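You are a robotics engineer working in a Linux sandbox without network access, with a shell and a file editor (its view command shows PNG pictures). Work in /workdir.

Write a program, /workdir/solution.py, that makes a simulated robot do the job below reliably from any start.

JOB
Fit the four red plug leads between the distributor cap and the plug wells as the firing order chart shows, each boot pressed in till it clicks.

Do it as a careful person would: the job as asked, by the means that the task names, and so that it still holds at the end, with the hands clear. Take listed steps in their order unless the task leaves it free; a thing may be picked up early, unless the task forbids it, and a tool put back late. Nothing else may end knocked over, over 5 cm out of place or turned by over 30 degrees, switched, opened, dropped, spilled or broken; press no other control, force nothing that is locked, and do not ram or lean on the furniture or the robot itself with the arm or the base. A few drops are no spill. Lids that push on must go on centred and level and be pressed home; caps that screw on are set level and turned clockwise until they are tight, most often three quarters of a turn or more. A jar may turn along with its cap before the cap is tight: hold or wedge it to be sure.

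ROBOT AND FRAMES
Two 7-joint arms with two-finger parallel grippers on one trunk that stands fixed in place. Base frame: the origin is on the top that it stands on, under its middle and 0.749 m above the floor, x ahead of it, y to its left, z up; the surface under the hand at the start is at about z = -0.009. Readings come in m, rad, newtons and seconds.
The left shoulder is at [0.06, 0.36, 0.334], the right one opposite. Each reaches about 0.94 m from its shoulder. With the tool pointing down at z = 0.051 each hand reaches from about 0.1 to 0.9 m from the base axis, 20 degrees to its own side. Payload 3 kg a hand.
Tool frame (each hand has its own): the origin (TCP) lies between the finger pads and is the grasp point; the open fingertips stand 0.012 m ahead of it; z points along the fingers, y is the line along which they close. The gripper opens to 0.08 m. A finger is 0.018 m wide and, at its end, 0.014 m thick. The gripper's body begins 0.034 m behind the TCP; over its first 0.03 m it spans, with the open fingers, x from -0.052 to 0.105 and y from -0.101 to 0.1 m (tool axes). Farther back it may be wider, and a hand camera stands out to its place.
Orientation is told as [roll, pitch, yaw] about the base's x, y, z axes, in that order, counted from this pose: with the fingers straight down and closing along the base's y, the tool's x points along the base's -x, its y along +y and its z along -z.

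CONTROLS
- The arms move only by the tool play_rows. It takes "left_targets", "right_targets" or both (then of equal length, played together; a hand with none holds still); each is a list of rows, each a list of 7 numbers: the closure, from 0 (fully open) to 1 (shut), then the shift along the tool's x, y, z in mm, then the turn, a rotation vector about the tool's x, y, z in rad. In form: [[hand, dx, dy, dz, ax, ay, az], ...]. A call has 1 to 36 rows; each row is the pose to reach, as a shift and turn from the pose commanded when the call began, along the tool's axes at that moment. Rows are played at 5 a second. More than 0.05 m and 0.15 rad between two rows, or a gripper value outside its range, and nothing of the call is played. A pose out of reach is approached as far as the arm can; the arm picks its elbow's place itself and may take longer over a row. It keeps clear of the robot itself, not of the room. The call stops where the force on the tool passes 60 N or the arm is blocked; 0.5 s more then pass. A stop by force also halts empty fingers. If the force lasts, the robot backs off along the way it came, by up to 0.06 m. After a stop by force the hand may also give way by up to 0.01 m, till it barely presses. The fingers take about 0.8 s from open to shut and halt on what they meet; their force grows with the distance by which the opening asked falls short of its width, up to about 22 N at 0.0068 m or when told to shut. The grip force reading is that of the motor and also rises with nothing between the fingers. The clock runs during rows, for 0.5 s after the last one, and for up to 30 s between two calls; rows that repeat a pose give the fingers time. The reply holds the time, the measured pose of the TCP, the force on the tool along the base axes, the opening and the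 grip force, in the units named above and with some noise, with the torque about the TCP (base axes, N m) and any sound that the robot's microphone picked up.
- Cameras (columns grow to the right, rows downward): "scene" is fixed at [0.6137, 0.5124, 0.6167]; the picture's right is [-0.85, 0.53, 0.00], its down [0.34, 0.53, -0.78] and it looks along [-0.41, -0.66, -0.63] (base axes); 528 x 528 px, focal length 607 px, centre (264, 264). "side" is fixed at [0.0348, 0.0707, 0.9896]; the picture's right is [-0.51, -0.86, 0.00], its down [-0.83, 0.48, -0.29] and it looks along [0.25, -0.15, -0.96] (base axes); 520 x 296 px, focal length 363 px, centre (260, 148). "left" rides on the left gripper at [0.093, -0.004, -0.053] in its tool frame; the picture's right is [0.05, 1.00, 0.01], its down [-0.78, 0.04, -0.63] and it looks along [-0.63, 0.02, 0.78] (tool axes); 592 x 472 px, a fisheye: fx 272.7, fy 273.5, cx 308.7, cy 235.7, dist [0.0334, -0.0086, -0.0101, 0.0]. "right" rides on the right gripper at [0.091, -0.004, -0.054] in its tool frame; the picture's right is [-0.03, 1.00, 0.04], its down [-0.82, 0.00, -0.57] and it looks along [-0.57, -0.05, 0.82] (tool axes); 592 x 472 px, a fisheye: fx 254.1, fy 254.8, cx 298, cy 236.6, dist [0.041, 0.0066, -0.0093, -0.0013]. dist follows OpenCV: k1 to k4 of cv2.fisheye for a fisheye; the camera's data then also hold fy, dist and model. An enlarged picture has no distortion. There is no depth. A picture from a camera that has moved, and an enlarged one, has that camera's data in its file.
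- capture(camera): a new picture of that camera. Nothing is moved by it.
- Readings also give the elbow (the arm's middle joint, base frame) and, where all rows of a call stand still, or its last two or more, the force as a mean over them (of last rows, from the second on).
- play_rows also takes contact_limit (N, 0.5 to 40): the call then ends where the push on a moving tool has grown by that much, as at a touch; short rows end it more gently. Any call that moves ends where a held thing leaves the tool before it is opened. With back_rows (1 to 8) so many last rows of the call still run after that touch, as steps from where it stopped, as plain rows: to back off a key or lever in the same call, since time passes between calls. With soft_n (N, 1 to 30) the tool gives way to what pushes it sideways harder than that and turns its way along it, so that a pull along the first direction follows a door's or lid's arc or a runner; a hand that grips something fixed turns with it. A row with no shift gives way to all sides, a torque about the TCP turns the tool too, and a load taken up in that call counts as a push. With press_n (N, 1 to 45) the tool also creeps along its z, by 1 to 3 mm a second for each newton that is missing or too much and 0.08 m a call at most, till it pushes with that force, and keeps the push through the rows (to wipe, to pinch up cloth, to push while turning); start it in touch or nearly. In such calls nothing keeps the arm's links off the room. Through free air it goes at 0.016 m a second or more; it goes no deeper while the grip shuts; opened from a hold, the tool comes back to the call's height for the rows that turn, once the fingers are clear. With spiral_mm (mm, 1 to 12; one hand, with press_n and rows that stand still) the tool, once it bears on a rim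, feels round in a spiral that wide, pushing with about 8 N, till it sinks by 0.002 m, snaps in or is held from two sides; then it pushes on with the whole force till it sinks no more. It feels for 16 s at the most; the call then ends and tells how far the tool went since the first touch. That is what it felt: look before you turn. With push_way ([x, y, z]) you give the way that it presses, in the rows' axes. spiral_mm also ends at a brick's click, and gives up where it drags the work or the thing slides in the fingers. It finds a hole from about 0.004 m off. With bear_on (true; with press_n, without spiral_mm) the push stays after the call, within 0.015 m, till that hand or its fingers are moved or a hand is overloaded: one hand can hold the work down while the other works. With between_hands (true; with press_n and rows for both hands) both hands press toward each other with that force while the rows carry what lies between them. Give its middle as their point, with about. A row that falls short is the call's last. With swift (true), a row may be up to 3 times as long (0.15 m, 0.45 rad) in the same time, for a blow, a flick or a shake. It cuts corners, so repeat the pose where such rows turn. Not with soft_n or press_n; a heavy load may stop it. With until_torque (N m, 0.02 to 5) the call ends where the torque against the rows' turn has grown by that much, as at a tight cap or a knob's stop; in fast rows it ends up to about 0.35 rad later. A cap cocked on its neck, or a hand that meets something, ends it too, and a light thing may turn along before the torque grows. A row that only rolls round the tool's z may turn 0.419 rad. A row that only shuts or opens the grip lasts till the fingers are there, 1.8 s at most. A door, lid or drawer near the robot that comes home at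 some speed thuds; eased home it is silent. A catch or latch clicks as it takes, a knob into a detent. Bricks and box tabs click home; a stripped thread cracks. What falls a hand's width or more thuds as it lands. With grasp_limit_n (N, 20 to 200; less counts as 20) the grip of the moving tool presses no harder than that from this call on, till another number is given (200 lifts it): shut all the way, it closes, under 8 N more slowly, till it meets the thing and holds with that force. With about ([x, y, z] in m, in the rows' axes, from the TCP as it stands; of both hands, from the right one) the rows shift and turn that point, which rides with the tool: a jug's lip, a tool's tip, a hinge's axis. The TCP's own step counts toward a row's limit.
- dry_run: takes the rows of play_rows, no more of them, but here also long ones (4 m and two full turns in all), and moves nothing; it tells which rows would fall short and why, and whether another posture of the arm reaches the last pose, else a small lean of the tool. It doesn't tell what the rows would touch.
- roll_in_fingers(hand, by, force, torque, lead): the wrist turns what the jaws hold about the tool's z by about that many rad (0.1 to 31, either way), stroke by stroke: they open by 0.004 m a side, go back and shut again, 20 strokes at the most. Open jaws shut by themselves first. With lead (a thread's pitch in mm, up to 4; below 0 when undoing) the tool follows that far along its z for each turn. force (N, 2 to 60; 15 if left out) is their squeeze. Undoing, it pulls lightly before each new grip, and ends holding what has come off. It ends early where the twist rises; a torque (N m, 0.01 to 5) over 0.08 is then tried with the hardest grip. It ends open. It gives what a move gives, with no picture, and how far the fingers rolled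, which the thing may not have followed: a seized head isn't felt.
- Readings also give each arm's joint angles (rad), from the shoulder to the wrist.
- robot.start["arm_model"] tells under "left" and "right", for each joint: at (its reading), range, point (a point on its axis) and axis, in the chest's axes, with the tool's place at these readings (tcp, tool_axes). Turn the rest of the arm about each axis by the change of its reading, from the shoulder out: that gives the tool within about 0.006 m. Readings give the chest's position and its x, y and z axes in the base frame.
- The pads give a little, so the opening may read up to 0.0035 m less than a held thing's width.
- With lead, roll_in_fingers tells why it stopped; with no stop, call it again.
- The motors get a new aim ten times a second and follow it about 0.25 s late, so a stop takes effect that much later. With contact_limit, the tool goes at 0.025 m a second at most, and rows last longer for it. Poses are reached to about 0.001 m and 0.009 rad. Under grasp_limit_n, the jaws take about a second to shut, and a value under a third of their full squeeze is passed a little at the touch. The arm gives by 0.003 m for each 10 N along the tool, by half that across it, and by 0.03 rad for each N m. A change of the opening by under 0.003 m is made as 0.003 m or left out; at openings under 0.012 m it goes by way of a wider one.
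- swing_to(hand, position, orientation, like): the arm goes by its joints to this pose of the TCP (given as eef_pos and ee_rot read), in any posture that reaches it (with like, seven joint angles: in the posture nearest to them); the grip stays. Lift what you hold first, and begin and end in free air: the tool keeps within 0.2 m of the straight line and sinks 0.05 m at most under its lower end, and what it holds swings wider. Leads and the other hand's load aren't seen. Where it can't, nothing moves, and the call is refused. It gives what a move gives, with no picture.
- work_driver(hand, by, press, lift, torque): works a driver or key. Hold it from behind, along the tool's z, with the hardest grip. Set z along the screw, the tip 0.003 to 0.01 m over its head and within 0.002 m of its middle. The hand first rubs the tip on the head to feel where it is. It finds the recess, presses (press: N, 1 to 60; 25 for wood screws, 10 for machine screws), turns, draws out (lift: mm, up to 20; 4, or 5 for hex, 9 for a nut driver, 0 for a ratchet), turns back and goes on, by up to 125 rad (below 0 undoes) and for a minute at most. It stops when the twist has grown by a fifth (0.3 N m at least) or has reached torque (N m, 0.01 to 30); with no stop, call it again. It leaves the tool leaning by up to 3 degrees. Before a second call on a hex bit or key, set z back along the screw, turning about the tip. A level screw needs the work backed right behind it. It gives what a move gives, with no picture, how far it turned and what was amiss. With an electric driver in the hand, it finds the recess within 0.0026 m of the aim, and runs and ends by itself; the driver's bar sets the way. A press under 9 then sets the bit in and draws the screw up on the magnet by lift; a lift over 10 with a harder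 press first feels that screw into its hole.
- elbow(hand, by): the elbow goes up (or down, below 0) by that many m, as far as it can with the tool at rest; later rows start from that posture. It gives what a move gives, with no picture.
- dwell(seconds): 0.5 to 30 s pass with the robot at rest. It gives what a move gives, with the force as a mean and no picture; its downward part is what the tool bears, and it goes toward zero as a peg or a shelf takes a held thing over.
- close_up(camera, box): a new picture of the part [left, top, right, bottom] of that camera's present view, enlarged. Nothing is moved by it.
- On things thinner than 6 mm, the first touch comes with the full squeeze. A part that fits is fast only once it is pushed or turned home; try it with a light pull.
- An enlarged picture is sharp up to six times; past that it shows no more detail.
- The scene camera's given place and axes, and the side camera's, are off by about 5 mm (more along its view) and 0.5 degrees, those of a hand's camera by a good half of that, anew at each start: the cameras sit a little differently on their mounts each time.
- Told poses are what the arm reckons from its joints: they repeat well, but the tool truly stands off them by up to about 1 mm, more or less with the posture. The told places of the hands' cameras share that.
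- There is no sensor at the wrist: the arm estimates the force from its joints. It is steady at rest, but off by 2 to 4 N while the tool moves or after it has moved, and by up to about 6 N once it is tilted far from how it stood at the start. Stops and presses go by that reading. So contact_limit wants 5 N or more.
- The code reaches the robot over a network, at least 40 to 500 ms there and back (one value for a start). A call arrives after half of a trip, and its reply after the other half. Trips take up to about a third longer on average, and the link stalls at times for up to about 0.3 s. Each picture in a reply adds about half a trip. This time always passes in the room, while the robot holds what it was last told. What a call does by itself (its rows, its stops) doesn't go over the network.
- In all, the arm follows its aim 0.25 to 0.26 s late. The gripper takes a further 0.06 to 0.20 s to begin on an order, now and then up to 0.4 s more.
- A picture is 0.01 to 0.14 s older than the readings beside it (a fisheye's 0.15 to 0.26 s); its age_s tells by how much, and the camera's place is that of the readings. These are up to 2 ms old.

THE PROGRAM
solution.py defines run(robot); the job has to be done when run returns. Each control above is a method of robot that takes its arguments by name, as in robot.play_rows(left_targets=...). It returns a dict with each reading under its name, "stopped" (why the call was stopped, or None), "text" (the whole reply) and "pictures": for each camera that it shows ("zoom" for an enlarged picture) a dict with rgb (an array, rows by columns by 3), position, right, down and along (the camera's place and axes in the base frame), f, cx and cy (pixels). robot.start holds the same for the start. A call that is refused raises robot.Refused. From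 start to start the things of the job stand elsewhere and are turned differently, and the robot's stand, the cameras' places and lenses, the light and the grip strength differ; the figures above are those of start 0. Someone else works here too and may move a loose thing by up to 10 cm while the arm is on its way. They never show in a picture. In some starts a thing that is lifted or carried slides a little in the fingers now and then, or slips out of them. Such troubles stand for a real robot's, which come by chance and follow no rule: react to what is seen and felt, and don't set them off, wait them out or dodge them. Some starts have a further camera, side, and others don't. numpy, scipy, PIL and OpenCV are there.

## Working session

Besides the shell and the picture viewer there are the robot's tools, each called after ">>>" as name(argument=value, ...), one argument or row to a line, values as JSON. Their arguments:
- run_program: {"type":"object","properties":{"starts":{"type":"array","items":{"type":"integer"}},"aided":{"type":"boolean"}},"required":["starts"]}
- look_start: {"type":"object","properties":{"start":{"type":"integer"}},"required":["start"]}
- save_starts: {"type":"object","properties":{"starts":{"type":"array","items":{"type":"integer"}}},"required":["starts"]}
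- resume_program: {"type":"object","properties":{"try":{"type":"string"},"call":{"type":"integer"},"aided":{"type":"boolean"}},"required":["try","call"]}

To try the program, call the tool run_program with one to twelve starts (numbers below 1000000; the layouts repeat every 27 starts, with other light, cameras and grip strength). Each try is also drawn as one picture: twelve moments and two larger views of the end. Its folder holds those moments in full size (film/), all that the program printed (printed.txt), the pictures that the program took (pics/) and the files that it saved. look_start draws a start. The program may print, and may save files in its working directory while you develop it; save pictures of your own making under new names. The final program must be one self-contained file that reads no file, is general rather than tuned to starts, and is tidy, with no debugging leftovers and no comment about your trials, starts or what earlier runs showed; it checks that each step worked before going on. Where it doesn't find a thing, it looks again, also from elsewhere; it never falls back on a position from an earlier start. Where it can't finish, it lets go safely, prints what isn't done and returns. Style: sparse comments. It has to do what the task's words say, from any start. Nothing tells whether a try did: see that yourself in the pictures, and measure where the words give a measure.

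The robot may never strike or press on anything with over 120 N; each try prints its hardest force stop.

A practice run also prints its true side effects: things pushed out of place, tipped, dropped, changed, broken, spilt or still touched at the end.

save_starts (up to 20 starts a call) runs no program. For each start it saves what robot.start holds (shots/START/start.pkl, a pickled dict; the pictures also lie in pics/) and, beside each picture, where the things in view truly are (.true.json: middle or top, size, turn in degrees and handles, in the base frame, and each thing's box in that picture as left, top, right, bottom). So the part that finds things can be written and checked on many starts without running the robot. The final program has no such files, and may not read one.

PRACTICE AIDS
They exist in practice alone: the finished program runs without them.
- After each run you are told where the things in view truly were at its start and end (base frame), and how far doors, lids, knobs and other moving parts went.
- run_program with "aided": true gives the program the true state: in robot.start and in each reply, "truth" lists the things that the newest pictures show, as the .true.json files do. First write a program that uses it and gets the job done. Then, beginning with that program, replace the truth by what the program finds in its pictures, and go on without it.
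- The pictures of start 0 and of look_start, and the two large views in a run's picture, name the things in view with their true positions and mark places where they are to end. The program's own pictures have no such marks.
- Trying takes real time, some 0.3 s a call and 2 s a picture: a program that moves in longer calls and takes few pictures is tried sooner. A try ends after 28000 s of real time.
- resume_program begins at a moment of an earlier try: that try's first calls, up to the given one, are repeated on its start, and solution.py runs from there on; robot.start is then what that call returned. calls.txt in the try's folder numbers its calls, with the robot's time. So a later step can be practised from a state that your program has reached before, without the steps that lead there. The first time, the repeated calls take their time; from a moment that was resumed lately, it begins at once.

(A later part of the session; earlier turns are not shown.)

```bash
cd /workdir && cat dev/parts/60_survey.py dev/parts/70_plan.py
```

```text
# ---------------------------------------------------------------- getting to know the work

def locate_stand(rig):
    def both(goals):
        lines = {h: rig.pose(h).line_to(goals[h], 0.04, 0.13) for h in HANDS}
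        n = max(map(len, lines.values())) + 1
        rows = {h + "_targets": rig.rows(h, lines[h] + [goals[h]] * (n - len(lines[h]))) for h in HANDS}
        if rig.take(rig.robot.play_rows(**rows)):
            raise Trouble("the arms were stopped on their way up")

    both({h: Pose(rig.pose(h).R, np.append(rig.pose(h).p[:2], 0.38)) for h in HANDS})
    views = []
    for x, y, pitch in ((0.42, 0.21, 0.75), (0.3, 0.21, 0.3), (0.45, 0.35, 0.6), (0.36, 0.16, 0.5)):
        both({h: Pose(turn([0, pitch, 0]) @ TOOL_DOWN, np.array([x, side * y, 0.37]))
              for h, side in zip(HANDS, (1, -1))})
        views += [rig.look(h) for h in HANDS]
        if len(views) == 2:
            for view in views:
                rig.white[view.camera] = white_of(view)
                view.rgb /= rig.white[view.camera]
        else:
            rig.stand = find_stand(views)
            if rig.stand:
                return
    raise Trouble("the engine stand was not found")


def measure_stand(rig):
    """Measure the holes from several sides with both cameras; gives the pictures."""
    stand = rig.stand
    wells, cap = stand.holes[:4].mean(axis=0), stand.holes[4:].mean(axis=0)
    middle = 0.62 * wells + 0.38 * cap
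    shots = [(middle, [0, 0, 0.3], 0, 0.17), (cap, [-0.02, 0.03, 0.19], 1.1, 0.06),
             (wells, [-0.02, -0.04, 0.2], -1.1, 0.11), (middle, [-0.17, 0, 0.24], 0, 0.17)]
    views = []
    for hand, other in (HANDS, HANDS[::-1]):
        rig.park(other)
        for target, offset, yaw, radius in shots:
            if rig.peer(hand, target + stand.pose.R @ offset, target, stand.pose.R @ turn(-yaw * UP)[:, 1], 0.2):
                views.append(rig.zoom(hand, target, radius * stand.scale))
    rig.stand, rig.trim = adjust(views, [spot_holes(view, stand, 0.02) for view in views], stand)
    for view in views:
        view.pose = view.pose.then(rig.trim[view.camera])
    return views


def read_wiring(rig, views):
    """The (number, tower, well) of each lead, those of the far towers first."""
    stand = rig.stand
    for hand, y in (("right", 0.05), ("right", -0.12), ("left", 0.22), ("left", 0.0), ("left", 0.35), ("right", -0.3)):
        rig.park(other_hand(hand))
        target = stand.pose.world(np.array([0.14, y, 0.12]))
        if rig.peer(hand, stand.pose.world(np.array([-0.17, 0.7 * y, 0.36])), target, stand.pose.R[:, 1]):
            clockwise = read_chart(rig.zoom(hand, target, 0.3))
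            if clockwise:
                break
    else:
        raise Trouble("the chart could not be read")
    first, wells = ringed_tower(views, stand), read_wells(views, stand)
    wiring = [(n, 4 + (first + clockwise.index(n) - clockwise.index(1)) % 4, wells.index(n)) for n in (1, 2, 3, 4)]
    return sorted(wiring, key=lambda item: (-TOWERS[item[1] - 4, 0], item[2]))


def scan(rig, stray):
    """Pictures of the bench from six places, which vary by about `stray`."""
    views = []
    sides = {"left": (0.22, (0.17, 0.31, 0.46)), "right": (-0.13, (0.2, 0.37, 0.52))}
    for hand in sorted(HANDS, key=lambda h: abs(rig.pose(h).p[1] - rig.stand.pose.p[1]) + rig.pose(h).p[2]):
        offset, places = sides[hand]
        y = rig.stand.pose.p[1] + offset
        for x in places:
            target = np.array([0.29, y - 0.15 * offset, 0.05])
            if rig.peer(hand, np.array([x, y, 0.46]) + rig.random.normal(0, stray, 3) * [1, 1, 0.3], target):
                enlarged = rig.zoom(hand, target, 0.35)
                views.append(fused(rig.look(hand), enlarged))
    if len(views) < 4:
        raise Trouble("the cameras could not be brought over the bench")
    return views


def bystanders(views, stand):
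    """Spheres that cover the light things beside and behind the stand, which hide the bench in every picture."""
    local = grid(np.arange(-0.3, 0.2, 0.008), np.arange(-0.44, 0.42, 0.008), np.arange(0.005, 0.14, 0.01))
    points = stand.pose.world(local)
    seen = hidden = 0
    for view in views:
        pixels = view.project(points)
        free = sample(features(view), pixels)[..., 3] > 0.9
        light = sample(cv2.morphologyEx(view.rgb.min(axis=-1), cv2.MORPH_CLOSE, np.ones((5, 5))), pixels)
        if free[..., 0].any():
            seen, hidden = seen + free, hidden + free * (light > 1.6 * np.median(light[..., 0][free[..., 0]]))
    solid = (seen >= 3) & (hidden >= 0.8 * seen)
    solid[..., :3] = ndimage.binary_opening(solid[..., 2], np.ones((2, 2)))[..., None]
    solid = np.minimum.accumulate(solid, axis=-1)
    x, y = local[..., 0] / stand.scale, local[..., 1] / stand.scale
    apart = (x > 0.06) | (y < -0.2) | ((x > 0) & (y > 0.2))
    return spheres(points[solid & ~ndimage.binary_erosion(solid) & apart] - 0.005 * UP, 0.009)


@dataclass
class Bench:
    """How the leads lie at present."""
    cloud: np.ndarray
    boots: list
    leads: list
    things: np.ndarray
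    table: float

    def obstacles(self, without=None):
        """Spheres for what must not be touched, and for the cables in the air, which give way."""
        cloud = np.vstack([self.cloud] + [lead.line for lead in self.leads])
        boots = self.boots
        if without:
            cloud = cloud[sphere_gap(cloud, spheres(without.line, 0)) > 0.0065]
            boots = [boot for boot in boots if boot is not without.short and boot is not without.long or boot.seated]
        low = cloud[:, 2] < self.table + 0.025
        hard = [self.things, spheres(cloud[low], CABLE_RADIUS)] + [boot.balls() for boot in boots]
        return np.vstack(hard), spheres(cloud[~low], CABLE_RADIUS)

    def burden(self, lead):
        """How much of a lead lies under other loose ones."""
        count = 0
        for other in self.leads:
            if other is not lead and not other.long.seated:
                offset = other.line[:, None] - lead.line
                close = (norm(offset[..., :2]) < 0.007) & (offset[..., 2] < 0.02)
                count += max(0, np.sum(close & (offset[..., 2] > 0.003)) - np.sum(close & (offset[..., 2] < -0.003)))
        return count


def seat_score(views, boot):
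    """How clearly a cable still rises from a boot that was pressed home."""
    around = np.linspace(-0.003, 0.003, 5)
    return cable_score(views, boot.root + grid(around, around, [0.008, 0.014])).max(axis=(0, 1)).mean()


def study(views, stand, seated):
    cloud = cable_cloud(views, stand)
    if len(cloud) < 20:
        raise Trouble("no leads are in view")
    boots = seated + find_boots(views, cloud, [SHORT.scaled(stand.scale), LONG.scaled(stand.scale)], seated)
    return Bench(cloud, boots, link_boots(views, boots), bystanders(views, stand), stand.table)


# ---------------------------------------------------------------- choosing grasps and ways

@dataclass(eq=False)
class Grasp:
    """`held` is where the boot will sit, in tool axes."""
    pose: Pose
    opening: float
    held: Boot
    cost: float

    @property
    def on_boot(self):
        return norm(self.held.middle) < 0.02

    @property
    def above(self):
        return self.pose.shifted(0.06 * unit(across(UP, self.pose.R[:, 1])))


@dataclass(eq=False)
class Plan:
    """With no `hole`, the boot is only laid elsewhere."""
    hand: str
    boot: Boot
    grasp: Grasp
    path: np.ndarray
    goal: Pose
    hole: int
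    cost: float


def grasp_at(boot, point, way, radius, slant, roll, skew, table):
    """The tool leans by `slant` from the lead's axis, rolled about it; the closing fingers take out the skew."""
    down = turn(roll * way) @ unit(across(-UP + [1e-3, 0, 0], way))
    straighten = turn(skew * down)
    way = straighten @ way
    R = frame(np.cos(slant) * way + abs(np.sin(slant)) * down, np.sign(slant) * way)
    opening = 2 * ((radius + 0.0065) / np.cos(skew) + 0.007 * abs(np.tan(skew)))
    corners = grid([-0.008, 0.008], np.array([-1, 1]) * (opening / 2 + 0.013), [0.012]).reshape(-1, 3) @ R.T
    deepest = (corners @ down).max()
    lifted = (table + 0.0005 - point[2] - corners[:, 2].min()) / max(-down[2], 0.05)
    back = max(deepest - 0.01, lifted)
    if deepest - back < 0.55 * radius:
        return None
    pose = Pose(R, point - back * down)
    held = boot.moved(pose.inverse().then(Pose(straighten, point - straighten @ point)))
    return Grasp(pose, opening, held, 0.5 * abs(roll) + 2 * abs(skew) + 100 * (0.01 - deepest + back))


def hand_costs(rig, hand, poses, openings, margin, cable=()):
    """What it costs to have the hand at these poses; infinite where it would hit something."""
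    R, p = np.array([pose.R for pose in poses]).transpose(0, 2, 1), np.array([pose.p for pose in poses])[:, None]
    shell, fingers = rig.shell[hand], np.array([finger_spheres(opening) for opening in openings])
    body, tips = p + shell[:, :3] @ R, p + fingers[..., :3] @ R
    body_gap = (np.minimum(rig.room(body), body[..., 2] - rig.stand.table) - shell[:, 3]).min(axis=1)
    tip_gap = (rig.room(tips) - fingers[..., 3]).min(axis=1)
    cables = np.vstack([rig.soft, spheres(cable, CABLE_RADIUS)])
    brush = np.maximum(0, shell[:, 3] + 0.004 - sphere_gap(body, cables)).max(axis=1)
    brush += 3 * np.maximum(0, fingers[..., 3] + 0.004 - sphere_gap(tips, rig.soft)).max(axis=1)
    cost = 40 * brush + (brush / 0.012) ** 2 + ramp(body_gap, 0.012, 0) + 2 * ramp(tip_gap, 0.004, -0.002)
    return np.where((body_gap > margin) & (tip_gap > -0.001), cost, np.inf)


def regret(rig, hand, grasp):
    """Extra cost of a grasp for being like those that went wrong."""
    return sum(0.7 + (plan.hand == hand) * (0.7 + (norm(plan.grasp.pose.R - grasp.pose.R).max() < 0.3))
               for plan in rig.failed if norm(plan.grasp.pose.p - grasp.pose.p) < 0.02)


def clear_grasps(rig, hand, grasps, cable):
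    """Those of the grasps that the hand has room for, the best first."""
    grasps = [replace(g, cost=g.cost + regret(rig, hand, g)) for g in grasps if g]
    for height, share in ((0, 1), (0, 0.3), (0.5, 1), (1, 1)):
        if grasps:
            poses = [g.pose.shifted(height * (g.above.p - g.pose.p)) for g in grasps]
            costs = hand_costs(rig, hand, poses, [share * g.opening for g in grasps], 0.003, cable)
            grasps = [replace(g, cost=g.cost + c / 2) for g, c in zip(grasps, costs) if c < np.inf]
    return sorted(grasps, key=lambda grasp: grasp.cost)


def seat_pose(held, hole, heading):
    """The tool pose that has the held boot home in a hole, the fingers pointing along `heading`."""
    R = frame(-UP, heading) @ frame(held.way, [0, 0, 1]).T
    return Pose(R, hole - held.kind.plug * UP - R @ held.tip)


def heading_of(pose):
    return unit(across(pose.R[:, 2], UP))


def waiting_pose(seat, kind):
    return seat.shifted((kind.plug + 0.045) * UP - 0.02 * heading_of(seat))


def seat_options(rig, hand, held, hole):
    """(cost, pose) of the ways to put a held boot home, the best first."""
    angles = np.radians([-70, -57, -45, -36, -28, -22, -17, -12, -6, 0, 6, 12, 17, 22, 28, 36, 45, 57, 70])
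    poses = [seat_pose(held, rig.stand.holes[hole], turn(a * UP) @ rig.stand.back) for a in angles]
    openings = [2 * held.kind.radius + 0.007] * len(poses)
    costs = 0.8 * np.abs(angles - (0.25 if hole < 4 else -0.25))
    for lift, back in ((0, 0), (0.012, 0.025), (held.kind.plug + 0.03, 0.01)):
        moved = [pose.shifted(lift * UP - back * heading_of(pose)) for pose in poses]
        costs += hand_costs(rig, hand, moved, openings, 0) / 2
    return [(costs[k], poses[k]) for k in np.argsort(costs) if costs[k] < np.inf]


def wraps_hand(R, p, held, mate):
    """Whether, along these poses, the cable from the held boot to its seated mate gets wound round the hand."""
    x, _, z = unit(np.einsum("nij,ni->nj", R, mate.root + 0.06 * UP - p)).T
    bearing = np.unwrap(np.arctan2(z, -np.sign(held.way[0]) * x))
    return np.max((-bearing - np.pi / 2) * np.hypot(x, z)) > 0.2


def carry_path(rig, hand, start, end, grasp, mate):
    """Postures that take a held lead from one posture to another on a gentle arc; None if there are none."""
    arm = rig.arms[hand]
    a, b, share = arm.pose(start), arm.pose(end), np.linspace(0, 1, 7)[:, None]
    spin, bow = turn_of(a.R.T @ b.R), 4 * share * (1 - share)
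    load = np.vstack([finger_spheres(0.02)] + [grasp.held.balls()] * int(grasp.on_boot))
    seeds = start + share * (end - start)
    for stray, turns in itertools.product((0, 1), (a.R @ turn(share * spin), arm.forward(seeds)[0])):
        detour = (0.02 + 0.4 * abs(b.p[2] - a.p[2])) * UP + stray * rig.random.normal([0.01, 0, 0.05], 0.025)
        q = arm.solve(turns, a.p + share * (b.p - a.p) + bow * detour, seeds, 6)[0]
        fine = np.vstack([np.linspace(u, v, 5) for u, v in zip(q, q[1:])])
        R, p, _, _ = arm.forward(fine)
        turning = norm(turn_of(R[:-1].transpose(0, 2, 1) @ R[1:])).sum()
        if turning > norm(spin) + 1.3 or norm(np.diff(p, axis=0)).sum() > norm(b.p - a.p) + 0.2:
            continue
        if mate.seated and wraps_hand(R, p, grasp.held, mate):
            continue
        carried = p[:, None] + load[:, :3] @ R.transpose(0, 2, 1)
        gap = (np.minimum(rig.room(carried), carried[..., 2] - rig.stand.table - 0.01) - load[:, 3]).min(axis=1)
        centres, radii = arm.body(fine, np.vstack([load, rig.shell[hand]]))
        brush = (radii - sphere_gap(centres, rig.soft)).max(axis=1)
        if (gap.min() > min(0.01, gap[0] - 0.002, gap[-1] - 0.002) and rig.arm_gap(hand, fine).min() > 0
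                and brush.max() < max(0, brush[0], brush[-1]) + 0.008):
            return q
    return None


def working_postures(rig, hand, outer, inner):
    """(cost, posture) for the outer pose, from which the arm can go straight on to the inner one."""
    arm = rig.arms[hand]
    q = rig.postures(hand, outer)[:12]
    further, reached = arm.solve(inner.R, inner.p, q)
    gap = rig.arm_gap(hand, further)
    centres, radii = arm.body(further, np.zeros((0, 4)))
    costs = np.maximum(arm.strain(q), arm.strain(further)) + norm(further - q)
    costs += ramp((rig.room(centres) - radii).min(axis=1), 0.04, 0) + 30 * np.maximum(0, radii - sphere_gap(centres, rig.soft)).max(axis=1)
    return [(costs[k], q[k]) for k in np.flatnonzero(reached & (gap > 0) & (norm(further - q) < 1))]


def best_plan(rig, hand, boot, mate, choices, hole=None):
    """The cheapest way to carry out one of the choices, each a grasp with its (cost, outer pose, goal) ends."""
    pairs, known = [], {}
    for grasp, ends in choices:
        starts = working_postures(rig, hand, grasp.above, grasp.pose)
        for cost, outer, goal in ends if starts else ():
            key = tuple(np.round(np.append(goal.R, goal.p), 2))
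            if key not in known:
                known[key] = working_postures(rig, hand, outer, goal)
            found = [(grasp.cost + cost + a + b + 0.2 * norm(q - r), grasp, goal, q, r)
                     for (a, q), (b, r) in itertools.product(starts, known[key]) if np.abs(q - r).max() < 3.6]
            pairs += sorted(found, key=lambda pair: pair[0])[:3]
    for cost, grasp, goal, q, r in sorted(pairs, key=lambda pair: pair[0])[:120]:
        path = carry_path(rig, hand, q, r, grasp, mate)
        if path is not None:
            return Plan(hand, boot, grasp, path, goal, hole, cost)
    return None


def varied(items, pose_of, count, angle):
    """The first few items whose poses differ."""
    chosen = []
    for item in items:
        pose = pose_of(item)
        if len(chosen) < count and all(norm(turn_of(pose_of(c).R.T @ pose.R)) + 10 * norm(pose_of(c).p - pose.p) > angle
                                       for c in chosen):
            chosen.append(item)
    return chosen


def plan_fitting(rig, hand, boot, mate, hole, cable=()):
    kind = boot.kind
    point = boot.at(kind.plug + (0.0168 if kind.name == "short" else 0.0205))
    rolls = np.arange(-180, 180, 15) if abs(boot.way[2]) > 0.2 else (0, -8, 8)
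    angles = np.radians(list(itertools.product((50, 57, 64), rolls, (0, -15, 15, -28, 28))))
    grasps = clear_grasps(rig, hand, [grasp_at(boot, point, boot.way, kind.radius, *a, rig.stand.table) for a in angles], cable)
    choices = []
    for grasp in dict.fromkeys(grasps[:3] + varied(grasps, lambda g: g.pose, 10, 0.2) + varied(grasps, lambda g: g.pose, 5, 0.7)):
        seats = seat_options(rig, hand, grasp.held, hole)
        choices.append((grasp, [(cost, waiting_pose(seat, kind), seat) for cost, seat in seats]))
    dbg("  plan", hand, kind.name, boot.tip, "grasps", len(grasps), "seats", [len(c[1]) for c in choices])
    return best_plan(rig, hand, boot, mate, choices, hole)


def resting_places(rig, lead, boot, hole):
    """A few poses on the bench from which the boot can be taken and fitted."""
    stand, kind = rig.stand, boot.kind
    mate = lead.mate(boot)
    outward = 1 if kind.name == "short" else -1
    options = []
    for place in grid(np.arange(-0.26, -0.07, 0.02), np.arange(-0.3, 0.42, 0.03), [kind.radius]).reshape(-1, 3):
        middle = stand.pose.world(place)
        span = across(middle - mate.root, UP)
        way = unit(span) if mate.seated else unit(unit(span) + across(boot.way, UP))
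        wanted = 0.85 * lead.length if mate.seated else np.clip(norm(span), lead.length + 0.03, lead.length + 0.1)
        cost = 30 * abs(norm(span) - wanted) + 5 * norm(middle - boot.middle) - outward * way @ stand.pose.R[:, 1]
        if norm(middle - boot.middle) > 0.03 and not (mate.seated and norm(span) > 0.9 * lead.length):
            options.append((cost, Boot(kind, middle + way * (kind.plug + kind.body) / 2, way)))
    grasps = [grasp_at(b, b.middle, b.way, kind.radius, 1.0, 0, 0, stand.table) for _, b in options]
    costs = np.array([cost for cost, _ in options]) + rig.random.uniform(0, 0.5, len(options))
    for shift in np.array([[0, 0, 0], [0.015, 0, 0], [-0.015, 0, 0], [0, 0.02, 0], [0, -0.02, 0]]):
        costs += np.minimum(hand_costs(rig, "left", [g.pose.shifted(shift) for g in grasps], [0.04] * len(grasps), 0.003), 3)
    places = []
    for k in np.argsort(costs)[:12]:
        plans = [plan for plan in (plan_fitting(rig, hand, options[k][1], mate, hole) for hand in HANDS) if plan]
        if plans:
            places.append((costs[k] - costs.min() + min(plan.cost for plan in plans), options[k][1]))
        if len(places) == 3:
            break
    return places


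def plan_shifting(rig, hand, lead, boot, places):
    """Take the boot any way round, or else its cable, and lay it at one of the places."""
    table = rig.stand.table
    line = lead.line if boot is lead.short else lead.line[::-1]
    holds = [(0, boot.middle, boot.way, boot.kind.radius)]
    holds += [(1.5 + 0.12 * k, line[k - 1:k + 2].mean(axis=0), unit(line[k - 2] - line[k + 2]), CABLE_RADIUS)
              for k in range(2, len(line) - 3, 3)]
    grasps = []
    for cost, point, way, radius in holds:
        rolls = (0, -20, 20, -40, 40) if point[2] > table + 0.018 else (0,)
        for slant, roll, skew in np.radians(list(itertools.product((52, 70, 90, -70, 110, 128, -90, -110, -128),
                                                                  rolls, (0, -25, 25, -50, 50)))):
            grasp = grasp_at(boot, np.maximum(point, [-9, -9, table + radius]), way, radius, slant, roll, skew, table)
            if grasp:
                grasp.cost += cost + abs(np.cos(slant)) * (3 if cost else 0.5)
                grasps.append(grasp)
    choices = []
    for grasp in varied(clear_grasps(rig, hand, grasps, line), lambda g: g.pose, 8, 0.7):
        ends = []
        for cost, place in places:
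            lying = grasp.held.moved(grasp.pose)
            full = frame(place.way, UP) @ frame(lying.way, -grasp.pose.R[:, 2]).T
            for share in (1, 0.5):
                R = turn(share * turn_of(full)) @ grasp.pose.R
                goal = Pose(R, place.middle - R @ grasp.held.middle)
                goal.p[2] = table + 0.004 - (finger_spheres(0.03)[:, :3] @ R.T)[:, 2].min() + 0.0045
                extra = hand_costs(rig, hand, [goal], [0.03], 0.003)[0]
                if extra < np.inf:
                    ends.append((cost + extra + (1 - share) * 2 * norm(turn_of(full)), goal.shifted(0.05 * UP), goal))
        choices.append((grasp, sorted(ends, key=lambda end: end[0])[:3]))
    dbg("  shift", hand, len(grasps), [len(c[1]) for c in choices])
    return best_plan(rig, hand, boot, lead.mate(boot), choices)
```

```bash
cd /workdir && cat dev/parts/20_see.py
```

```text
# ---------------------------------------------------------------- cables

CABLE_RADIUS = 0.0035
RIDGE_SCALES = np.array([1.6, 2.6, 4.2, 6.8])


def fused(wide, enlarged):
    """One picture with the field of the first and the detail of the second."""
    axes = dict(zip(("right", "down", "along"), wide.pose.R.T))
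    view = View(dict(axes, rgb=0, position=wide.pose.p, f=400, cx=420, cy=350, model="fisheye", dist=[0]), wide.camera)
    points = view.pose.p + view.rays(grid(np.arange(640), np.arange(840))[..., ::-1])
    pixels = enlarged.project(points)
    view.rgb = np.where(enlarged.shows(pixels)[..., None], sample(enlarged.rgb, pixels), wide.colours(points))
    view.robot = wide.robot
    return view


def unhidden(view):
    """Mask of the pixels that the robot does not cover."""
    rows, columns = view.rgb.shape[:2]
    pixels = grid(np.arange(3.5, rows, 8), np.arange(3.5, columns, 8))[..., ::-1]
    centres, radii = view.robot[:, :3] - view.pose.p, view.robot[:, 3]
    ahead = norm(centres) > radii + 0.015
    covered = view.rays(pixels) @ centres[ahead].T > np.sqrt(norm(centres[ahead]) ** 2 - radii[ahead] ** 2)
    return cv2.resize(np.float32(view.shows(pixels) & ~covered.any(axis=-1)), (columns, rows))


def features(view):
    """Channels that are high on rubber, on brass, on red cable and wherever the view is free."""
    if view.maps is None:
        r, g, b = np.moveaxis(view.rgb, -1, 0)
        light = view.rgb.max(axis=-1) + 1.5 * np.maximum(0, blur(g - (r + b) / 2, 1))
        brass = 0.85 * g - b - 0.5 * np.maximum(0, r - 1.35 * g) - np.maximum(0, g - r)
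        view.maps = np.dstack([-light, np.maximum(brass, 0), np.maximum(r - 1.2 * np.maximum(g, b), 0) / 3, unhidden(view)])
    return view.maps


def ridges(view):
    """How much each pixel looks like the middle of a red cable, at four apparent widths; -1 where hidden."""
    if view.ridges is None:
        red, free = features(view)[..., 2], features(view)[..., 3]
        layers = []
        for sigma in RIDGE_SCALES:
            smooth = blur(red, sigma)
            xx, yy, xy = (cv2.Sobel(smooth, -1, *order) / 4 for order in ((2, 0), (0, 2), (1, 1)))
            bend = sigma ** 2 * (np.hypot((xx - yy) / 2, xy) - (xx + yy) / 2)
            layers.append(np.where(free > 0.9, np.tanh(np.maximum(bend, 0) / 11) * ramp(red, 8, 20), -1))
        view.ridges = np.dstack(layers).astype(np.float32)
    return view.ridges


def cable_seen(view, points):
    values = sample(ridges(view) + 1, view.project(points)) - 1
    size = 0.65 * CABLE_RADIUS * view.f[0] / norm(points - view.pose.p)
    layer = np.searchsorted(np.sqrt(RIDGE_SCALES[1:] * RIDGE_SCALES[:-1]), size)
    return np.take_along_axis(values, layer[..., None], axis=-1)[..., 0]


def cable_score(views, points):
    values = np.array([cable_seen(view, points) for view in views])
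    return np.maximum(values, 0).sum(axis=0) / np.maximum(np.sum(values >= 0, axis=0), 0.6 * len(views))


def thinned(points, cell):
    """Indices of the first point in each cell of space, in their order."""
    return np.sort(np.unique(np.floor(points / cell).astype(np.int64) @ [1, 1 << 16, 1 << 32], return_index=True)[1])


def cable_cloud(views, stand):
    """Points on the cables' middle lines."""
    heights = stand.table + np.arange(0.001, 0.33, 0.0025)
    found, scores = [], []
    for view in views:
        ridge = ridges(view)[..., :3].max(axis=-1)
        pixels = np.argwhere((ridge > 0.5) & (ridge > ndimage.maximum_filter(ridge, 3) - 0.02))[::3, ::-1]
        rays = view.rays(pixels)
        rays = rays[rays[:, 2] < -0.3]
        points = view.pose.p + rays[:, None] * ((heights - view.pose.p[2]) / rays[:, 2:])[..., None]
        misses = np.zeros(points.shape[:2])
        for other in views:
            alive = misses < 2
            misses[alive] += np.abs(cable_seen(other, points[alive])) < 0.1 if alive.any() else 0
        score = np.zeros(points.shape[:2])
        if np.any(misses < 2):
            score[misses < 2] = cable_score(views, points[misses < 2])
        found.append(points[np.arange(len(points)), score.argmax(axis=1)])
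        scores.append(score.max(axis=1))
    found, scores = np.vstack(found), np.concatenate(scores)
    found = found[np.argsort(-scores)[:np.sum(scores > 0.55)]]
    found = found[stand_distance(found, stand) > 0.001]
    found = found[thinned(found, 0.003)]
    return found[cKDTree(found).query_ball_point(found, 0.012, return_length=True) > 3]


# ---------------------------------------------------------------- boots

@dataclass
class Kind:
    """A boot's outline: where its chamfer, plug, body and cone end, counted from the tip, and their radii."""
    name: str
    chamfer: float
    plug: float
    body: float
    length: float
    tip_radius: float
    plug_radius: float
    radius: float
    cone_radius: float
    root_radius: float

    def scaled(self, s):
        return Kind(self.name, *(s * v for v in list(vars(self).values())[1:]))


SHORT = Kind("short", 0.002, 0.0133, 0.035, 0.0462, 0.0022, 0.0036, 0.0078, 0.007, 0.00405)
LONG = Kind("long", 0.002, 0.0318, 0.0618, 0.072, 0.0058, 0.0072, 0.0101, 0.0096, 0.004)


@dataclass(eq=False)
class Boot:
    """`way` points from the cable to the tip."""
    kind: Kind
    tip: np.ndarray
    way: np.ndarray
    score: float = 0.0
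    hole: int = None

    @property
    def seated(self):
        return self.hole is not None

    def at(self, distance):
        return self.tip - np.multiply.outer(distance, self.way)

    @property
    def root(self):
        return self.at(self.kind.length)

    @property
    def middle(self):
        return self.at((self.kind.plug + self.kind.body) / 2)

    def balls(self):
        k = self.kind
        plug = np.linspace(k.plug_radius, k.plug, 4)
        body = np.linspace(k.plug + 0.004, k.body, 6)
        return np.vstack([spheres(self.at(plug), k.plug_radius), spheres(self.at(body), k.radius)])

    def moved(self, pose):
        return Boot(self.kind, pose.world(self.tip), pose.R @ self.way, self.score)


def outline(kind, tips, ways, eye, margin, density=1):
    """Points just inside and outside the edges that boots show to an eye, and the channel that tells them apart."""
    k = kind
    ahead = np.sum((tips - eye) * ways, axis=1)[:, None]
    toward = across(eye - tips, ways)
    reach = np.maximum(norm(toward), 1e-3)[:, None]
    toward = toward / reach
    sideways = np.cross(ways, toward)
    plug = int(k.name == "short")
    slope = (k.root_radius - k.cone_radius) / (k.length - k.body)
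    sides = [(t, k.plug_radius, 0, plug) for t in np.linspace(1.5 * k.chamfer, 0.75 * k.plug, density * (4 - plug))]
    sides += [(t, k.radius, 0, 0) for t in np.linspace(k.plug + 0.001, k.body - 0.001, 5 * density)]
    sides += [(k.length - d, k.root_radius - slope * d, slope, 0) for d in np.linspace(0, 0.009, density + 2)[1:-1]]
    sides += [(k.length + 0.006, CABLE_RADIUS, 0, 2)]
    edges = [(t, r, np.clip((r + m * (ahead - t)) / reach, -1, 1), 0, 1, channel) for t, r, m, channel in sides]
    behind = np.sign(ahead - k.plug)
    blunt = np.abs(ahead) > reach
    edges += [(k.chamfer * blunt, np.where(blunt, k.plug_radius, k.tip_radius), np.sign(ahead) * c, -1, 0, plug)
              for c in (0.99, 0.85)]
    edges += [(k.plug, k.radius, behind * (0.5 + 0.2 * plug), -1, 0.3, 0)]
    edges += [(k.length, k.root_radius, c + 0 * ahead, -1, 0, 2) for c in (0.99, 0.93)]
    edges += [(k.plug, np.where(behind > 0, k.radius, k.plug_radius), 0.98 + 0 * ahead, 1, 0, 1)] * plug
    t, r, cos, along, out, channel = (np.hstack([np.broadcast_to(v, ahead.shape) for v in column] * 2)[..., None]
                                      for column in zip(*edges))
    sin = np.sqrt(1 - cos ** 2) * np.repeat([1, -1], len(edges))[:, None]
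    radial = cos * toward[:, None] + sin * sideways[:, None]
    points = tips[:, None] - t * ways[:, None] + r * radial
    step = margin * (out * radial - along * ways[:, None])
    return np.stack([points - step, points + step]), channel[0, :, 0]


def boot_scores(views, kind, tips, ways, margin):
    total = count = 0
    for view in views:
        sigma = max(0.7, round(0.6 * margin * view.f[0] / np.median(norm(tips - view.pose.p))))
        if sigma not in view.soft:
            view.soft[sigma] = blur(features(view), sigma)
        points, channel = outline(kind, tips, ways, view.pose.p, margin)
        values = sample(view.soft[sigma], view.project(points))
        inner, outer = values[:, :, np.arange(len(channel)), channel]
        contrast = np.maximum((inner - outer) / (np.abs(inner - outer) + 6), -0.3)
        contrast = np.where(channel == 0, np.minimum(contrast, ramp(inner, -130, -80)), contrast)
        contrast -= (channel != 2) * ramp(values[0, ..., 2], 15, 35) * 0.5
        free = values[..., 3].min(axis=0)
        total = total + np.mean(free * contrast + (1 - free) * 0.1, axis=1)
        count = count + np.mean(free + (1 - free) * 0.3, axis=1)
    return total / count


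def best_views(views, point, count):
    def merit(view):
        return sample(features(view), view.project(point))[3] * view.f[0] / norm(point - view.pose.p)

    return sorted(views, key=merit)[-count:]


def fit_boot(views, boot, shift, tilt, margins=(0.003, 0.002, 0.0013, 0.0013), tries=150):
    """The pose near a guess that best matches the pictures; shift and tilt are the spreads searched, per axis."""
    random = np.random.default_rng(1)
    half = boot.kind.length / 2
    mean = np.concatenate([boot.at(half), boot.way])
    root = np.diag(np.concatenate([np.broadcast_to(shift, 3), np.broadcast_to(tilt, 3)]))
    covariance = root @ root
    for margin in np.repeat(margins, 2):
        x = np.vstack([mean, random.multivariate_normal(mean, covariance, tries)])
        x[:, 3:] = unit(x[:, 3:])
        scores = boot_scores(views, boot.kind, x[:, :3] + half * x[:, 3:], x[:, 3:], margin)
        best = x[np.argsort(-scores)[:12]]
        covariance = 0.85 * (best - mean).T @ (best - mean) / len(best) + 0.1 * covariance
        mean, tries = best.mean(axis=0), min(tries, 150)
    way = unit(mean[3:])
    tip = mean[:3] + half * way
    return Boot(boot.kind, tip, way, boot_scores(views, boot.kind, tip[None], way[None], margins[-1])[0])


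def true_edges(view, boot, reach):
    """Where the picture has the boot's edges, within `reach` of its outline: pixels, normals and weights."""
    points, channel = outline(boot.kind, boot.tip[None], boot.way[None], view.pose.p, reach, 4)
    inner, outer = view.project(points[:, 0])
    share, rows = np.linspace(0, 1, 61), np.arange(len(inner))
    pixels = inner[:, None] + share[:, None] * (outer - inner)[:, None]
    pace = 60 / norm(outer - inner)[:, None]
    signal = sample(blur(features(view), 1.2), pixels)[rows, :, channel]
    steep = norm(np.gradient(sample(blur(view.rgb, 1), pixels), axis=1)) * pace
    steep = ndimage.gaussian_filter1d(steep, 0.7 * pace.mean(), axis=1)
    falling = np.maximum(-np.gradient(signal, axis=1) * pace, 0)
    peak = np.argmax(np.sqrt(steep * falling) * np.exp(-6 * (share - 0.5) ** 2), axis=1)
    around = steep * (np.abs(np.arange(61) - peak[:, None]) < 3 * pace)
    mass = np.maximum(around - 0.6 * around.max(axis=1)[:, None], 1e-9)
    found = inner + (mass @ share / mass.sum(axis=1))[:, None] * (outer - inner)
    weights = ramp(steep[rows, peak], 3, 25) * ramp(falling[rows, peak], 0.5, 2) * sample(features(view), found)[:, 3]
    return found, unit(outer - inner), weights


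def measure_held(views, guess):
    """The boot's pose in the fingers, from pictures in tool axes; its score is the share of its edges that fit."""
    kind, grip = guess.kind, guess.tip @ guess.way
    axes = frame(guess.way, [0, 1, 0])
    spread = np.array([0.001, 0.002, 0.005, 0.03, 0.13])

    def posed(x):
        way = unit(guess.way + x[..., 3:] @ axes[:, :2].T)
        return Boot(kind, guess.at(grip) + x[..., :3] @ axes.T + grip * way, way)

    def misses(x, edges):
        boot = posed(x[None])
        pixels = [view.project(outline(kind, boot.tip, boot.way, view.pose.p, 0, 4)[0][0, 0]) for view in views]
        return np.array([np.sum((at - found) * normals, axis=1) * norm(view.pose.p) / view.f[0]
                         for view, at, (found, normals, _) in zip(views, pixels, edges)])

    def residuals(x, edges, weights, noise):
        off = misses(x, edges) / noise
        return np.append(0.5 * weights * off / np.sqrt(1 + off ** 2 / 4), x / spread)

    starts = np.random.default_rng(4).normal(0, spread, (6000, 5))
    scores = boot_scores(views, kind, posed(starts).tip, posed(starts).way, 0.0015)
    fits = []
    for x in starts[np.argsort(0.005 * norm(starts / spread) ** 2 - scores)[:5]]:
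        for reach, noise in ((0.003, 5e-4), (0.002, 3e-4), (0.0015, 2e-4)):
            edges = [true_edges(view, posed(x), reach) for view in views]
            weights = np.array([edge[2] for edge in edges])
            x = least_squares(residuals, x, x_scale=spread, max_nfev=6, args=(edges, weights, noise)).x
        fits.append(posed(x))
        fits[-1].score = np.mean(np.sqrt(weights) * np.exp(-(misses(x, edges) / 5e-4) ** 2))
    return max(fits, key=lambda boot: boot.score)


def find_boots(views, cloud, kinds, known):
    """The boots at the cables' ends, other than the known ones."""
    tree = cKDTree(cloud)
    roots = cloud[thinned(cloud, 0.005)]
    ways = np.array([np.linalg.svd(cloud[near] - cloud[near].mean(axis=0), full_matrices=False)[2][0]
                     for near in tree.query_ball_point(roots, 0.016)])
    roots, ways = np.repeat(np.vstack([roots, roots]), 40, axis=0), np.repeat(np.vstack([ways, -ways]), 40, axis=0)
    random = np.random.default_rng(2)
    roots = roots + ways * random.uniform(0, 0.007, (len(ways), 1))
    ways = unit(ways + random.normal(0, 0.2, ways.shape))
    cores = roots[:, None] + ways[:, None] * np.array([[0.006], [0.016], [0.028]])
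    values = np.array([sample(features(view), view.project(cores)) for view in views])
    light = np.sum(np.minimum(-values[..., 0], 110) * values[..., 3], axis=(0, 2)) + 110
    keep = np.argsort(light / (values[..., 3].sum(axis=(0, 2)) + 1))[:2500]
    roots, ways = roots[keep], ways[keep]
    candidates = []
    for kind in kinds:
        tips = roots + kind.length * ways
        scores = boot_scores(views, kind, tips, ways, 0.003)
        for boot in known:
            scores[norm(roots - boot.root) < 0.012] = -1
        for _ in range(10):
            k = scores.argmax()
            if scores[k] < 0.15:
                break
            near = best_views(views, tips[k], 5)
            fan = unit(ways[k] + random.normal(0, 0.15, (500, 3)))
            ends = roots[k] + random.normal(0, 0.0015, fan.shape) + kind.length * fan
            best = boot_scores(near, kind, ends, fan, 0.003).argmax()
            candidates.append(fit_boot(near, Boot(kind, ends[best], fan[best]), 0.002, 0.08))
            scores[norm(roots - roots[k]) + 0.02 * norm(ways - ways[k]) < 0.022] = -1
    boots = []
    for boot in sorted(candidates, key=lambda boot: -boot.score):
        others = known + boots
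        apart = all(sphere_gap(boot.balls()[:, :3], other.balls()).min() > 0 for other in others)
        if boot.score > 0.3 and apart and sum(other.kind.name == boot.kind.name for other in others) < 4:
            boots.append(boot)
    return boots


# ---------------------------------------------------------------- whole leads

STEP = 0.008


@dataclass(eq=False)
class Lead:
    short: Boot
    long: Boot
    line: np.ndarray

    @property
    def length(self):
        return norm(np.diff(self.line, axis=0)).sum()

    def mate(self, boot):
        return self.long if boot.kind.name == "short" else self.short


def follow_cable(views, start, ends, boots):
    """Smooth lines along red cable from one boot to any of the others, as (end, cost, line)."""
    random = np.random.default_rng(3)
    cover = np.vstack([boot.balls() for boot in boots])
    lines, ways, costs, arrivals = start.root[None, None], -start.way[None], np.zeros(1), []
    for _ in range(int(0.52 / STEP)):
        parent = random.integers(0, len(ways), 5000)
        new = unit(ways[parent] + random.normal(0, 0.2, (len(parent), 3)))
        points = lines[parent, -1] + STEP * new
        miss = 1 - ramp(cable_score(views, points), 0.15, 0.75)
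        miss *= np.where(sphere_gap(points, cover) < 0.008, 0.5, 1)
        total = costs[parent] + miss + 1.5 * norm(new - ways[parent]) ** 2
        keep = np.argsort(total)
        keep = keep[thinned(points[keep] + 0.012 * new[keep], 0.004)[:250]]
        lines, ways, costs = np.hstack([lines[parent[keep]], points[keep, None]]), new[keep], total[keep]
        for k, end in enumerate(ends):
            off = lines[:, -1] - end.root
            final = costs + (norm(across(off, end.way)) / 0.004) ** 2 + 3 * norm(ways - end.way) ** 2
            final[norm(off) > STEP] = np.inf
            if final.min() < np.inf:
                arrivals.append((k, final.min(), np.vstack([lines[final.argmin(), :-1], end.root])))
    return arrivals


def link_boots(views, boots, length=None):
    """Pair short and long boots along their cables, which are all of one length."""
    shorts, longs = ([boot for boot in boots if boot.kind.name == name] for name in ("short", "long"))
    options = [(i, j, cost / len(line), Lead(short, longs[j], line)) for i, short in enumerate(shorts)
               for j, cost, line in follow_cable(views, short, longs, boots)]
    if not options:
        return []
    if length is None:
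        clearest = {i: lead.length for i, _, _, lead in sorted(options, key=lambda option: -option[2])}
        length = np.median(list(clearest.values()))
    costs, leads = np.ones((len(shorts), len(longs))), {}
    for i, j, cost, lead in options:
        cost += 0.1 * ((lead.length - length) / 0.025) ** 2
        if cost < costs[i, j]:
            costs[i, j], leads[i, j] = cost, lead
    dbg('links', costs.round(2).tolist(), length)
    return [leads[pair] for pair in zip(*linear_sum_assignment(costs)) if costs[pair] < 0.7]
```

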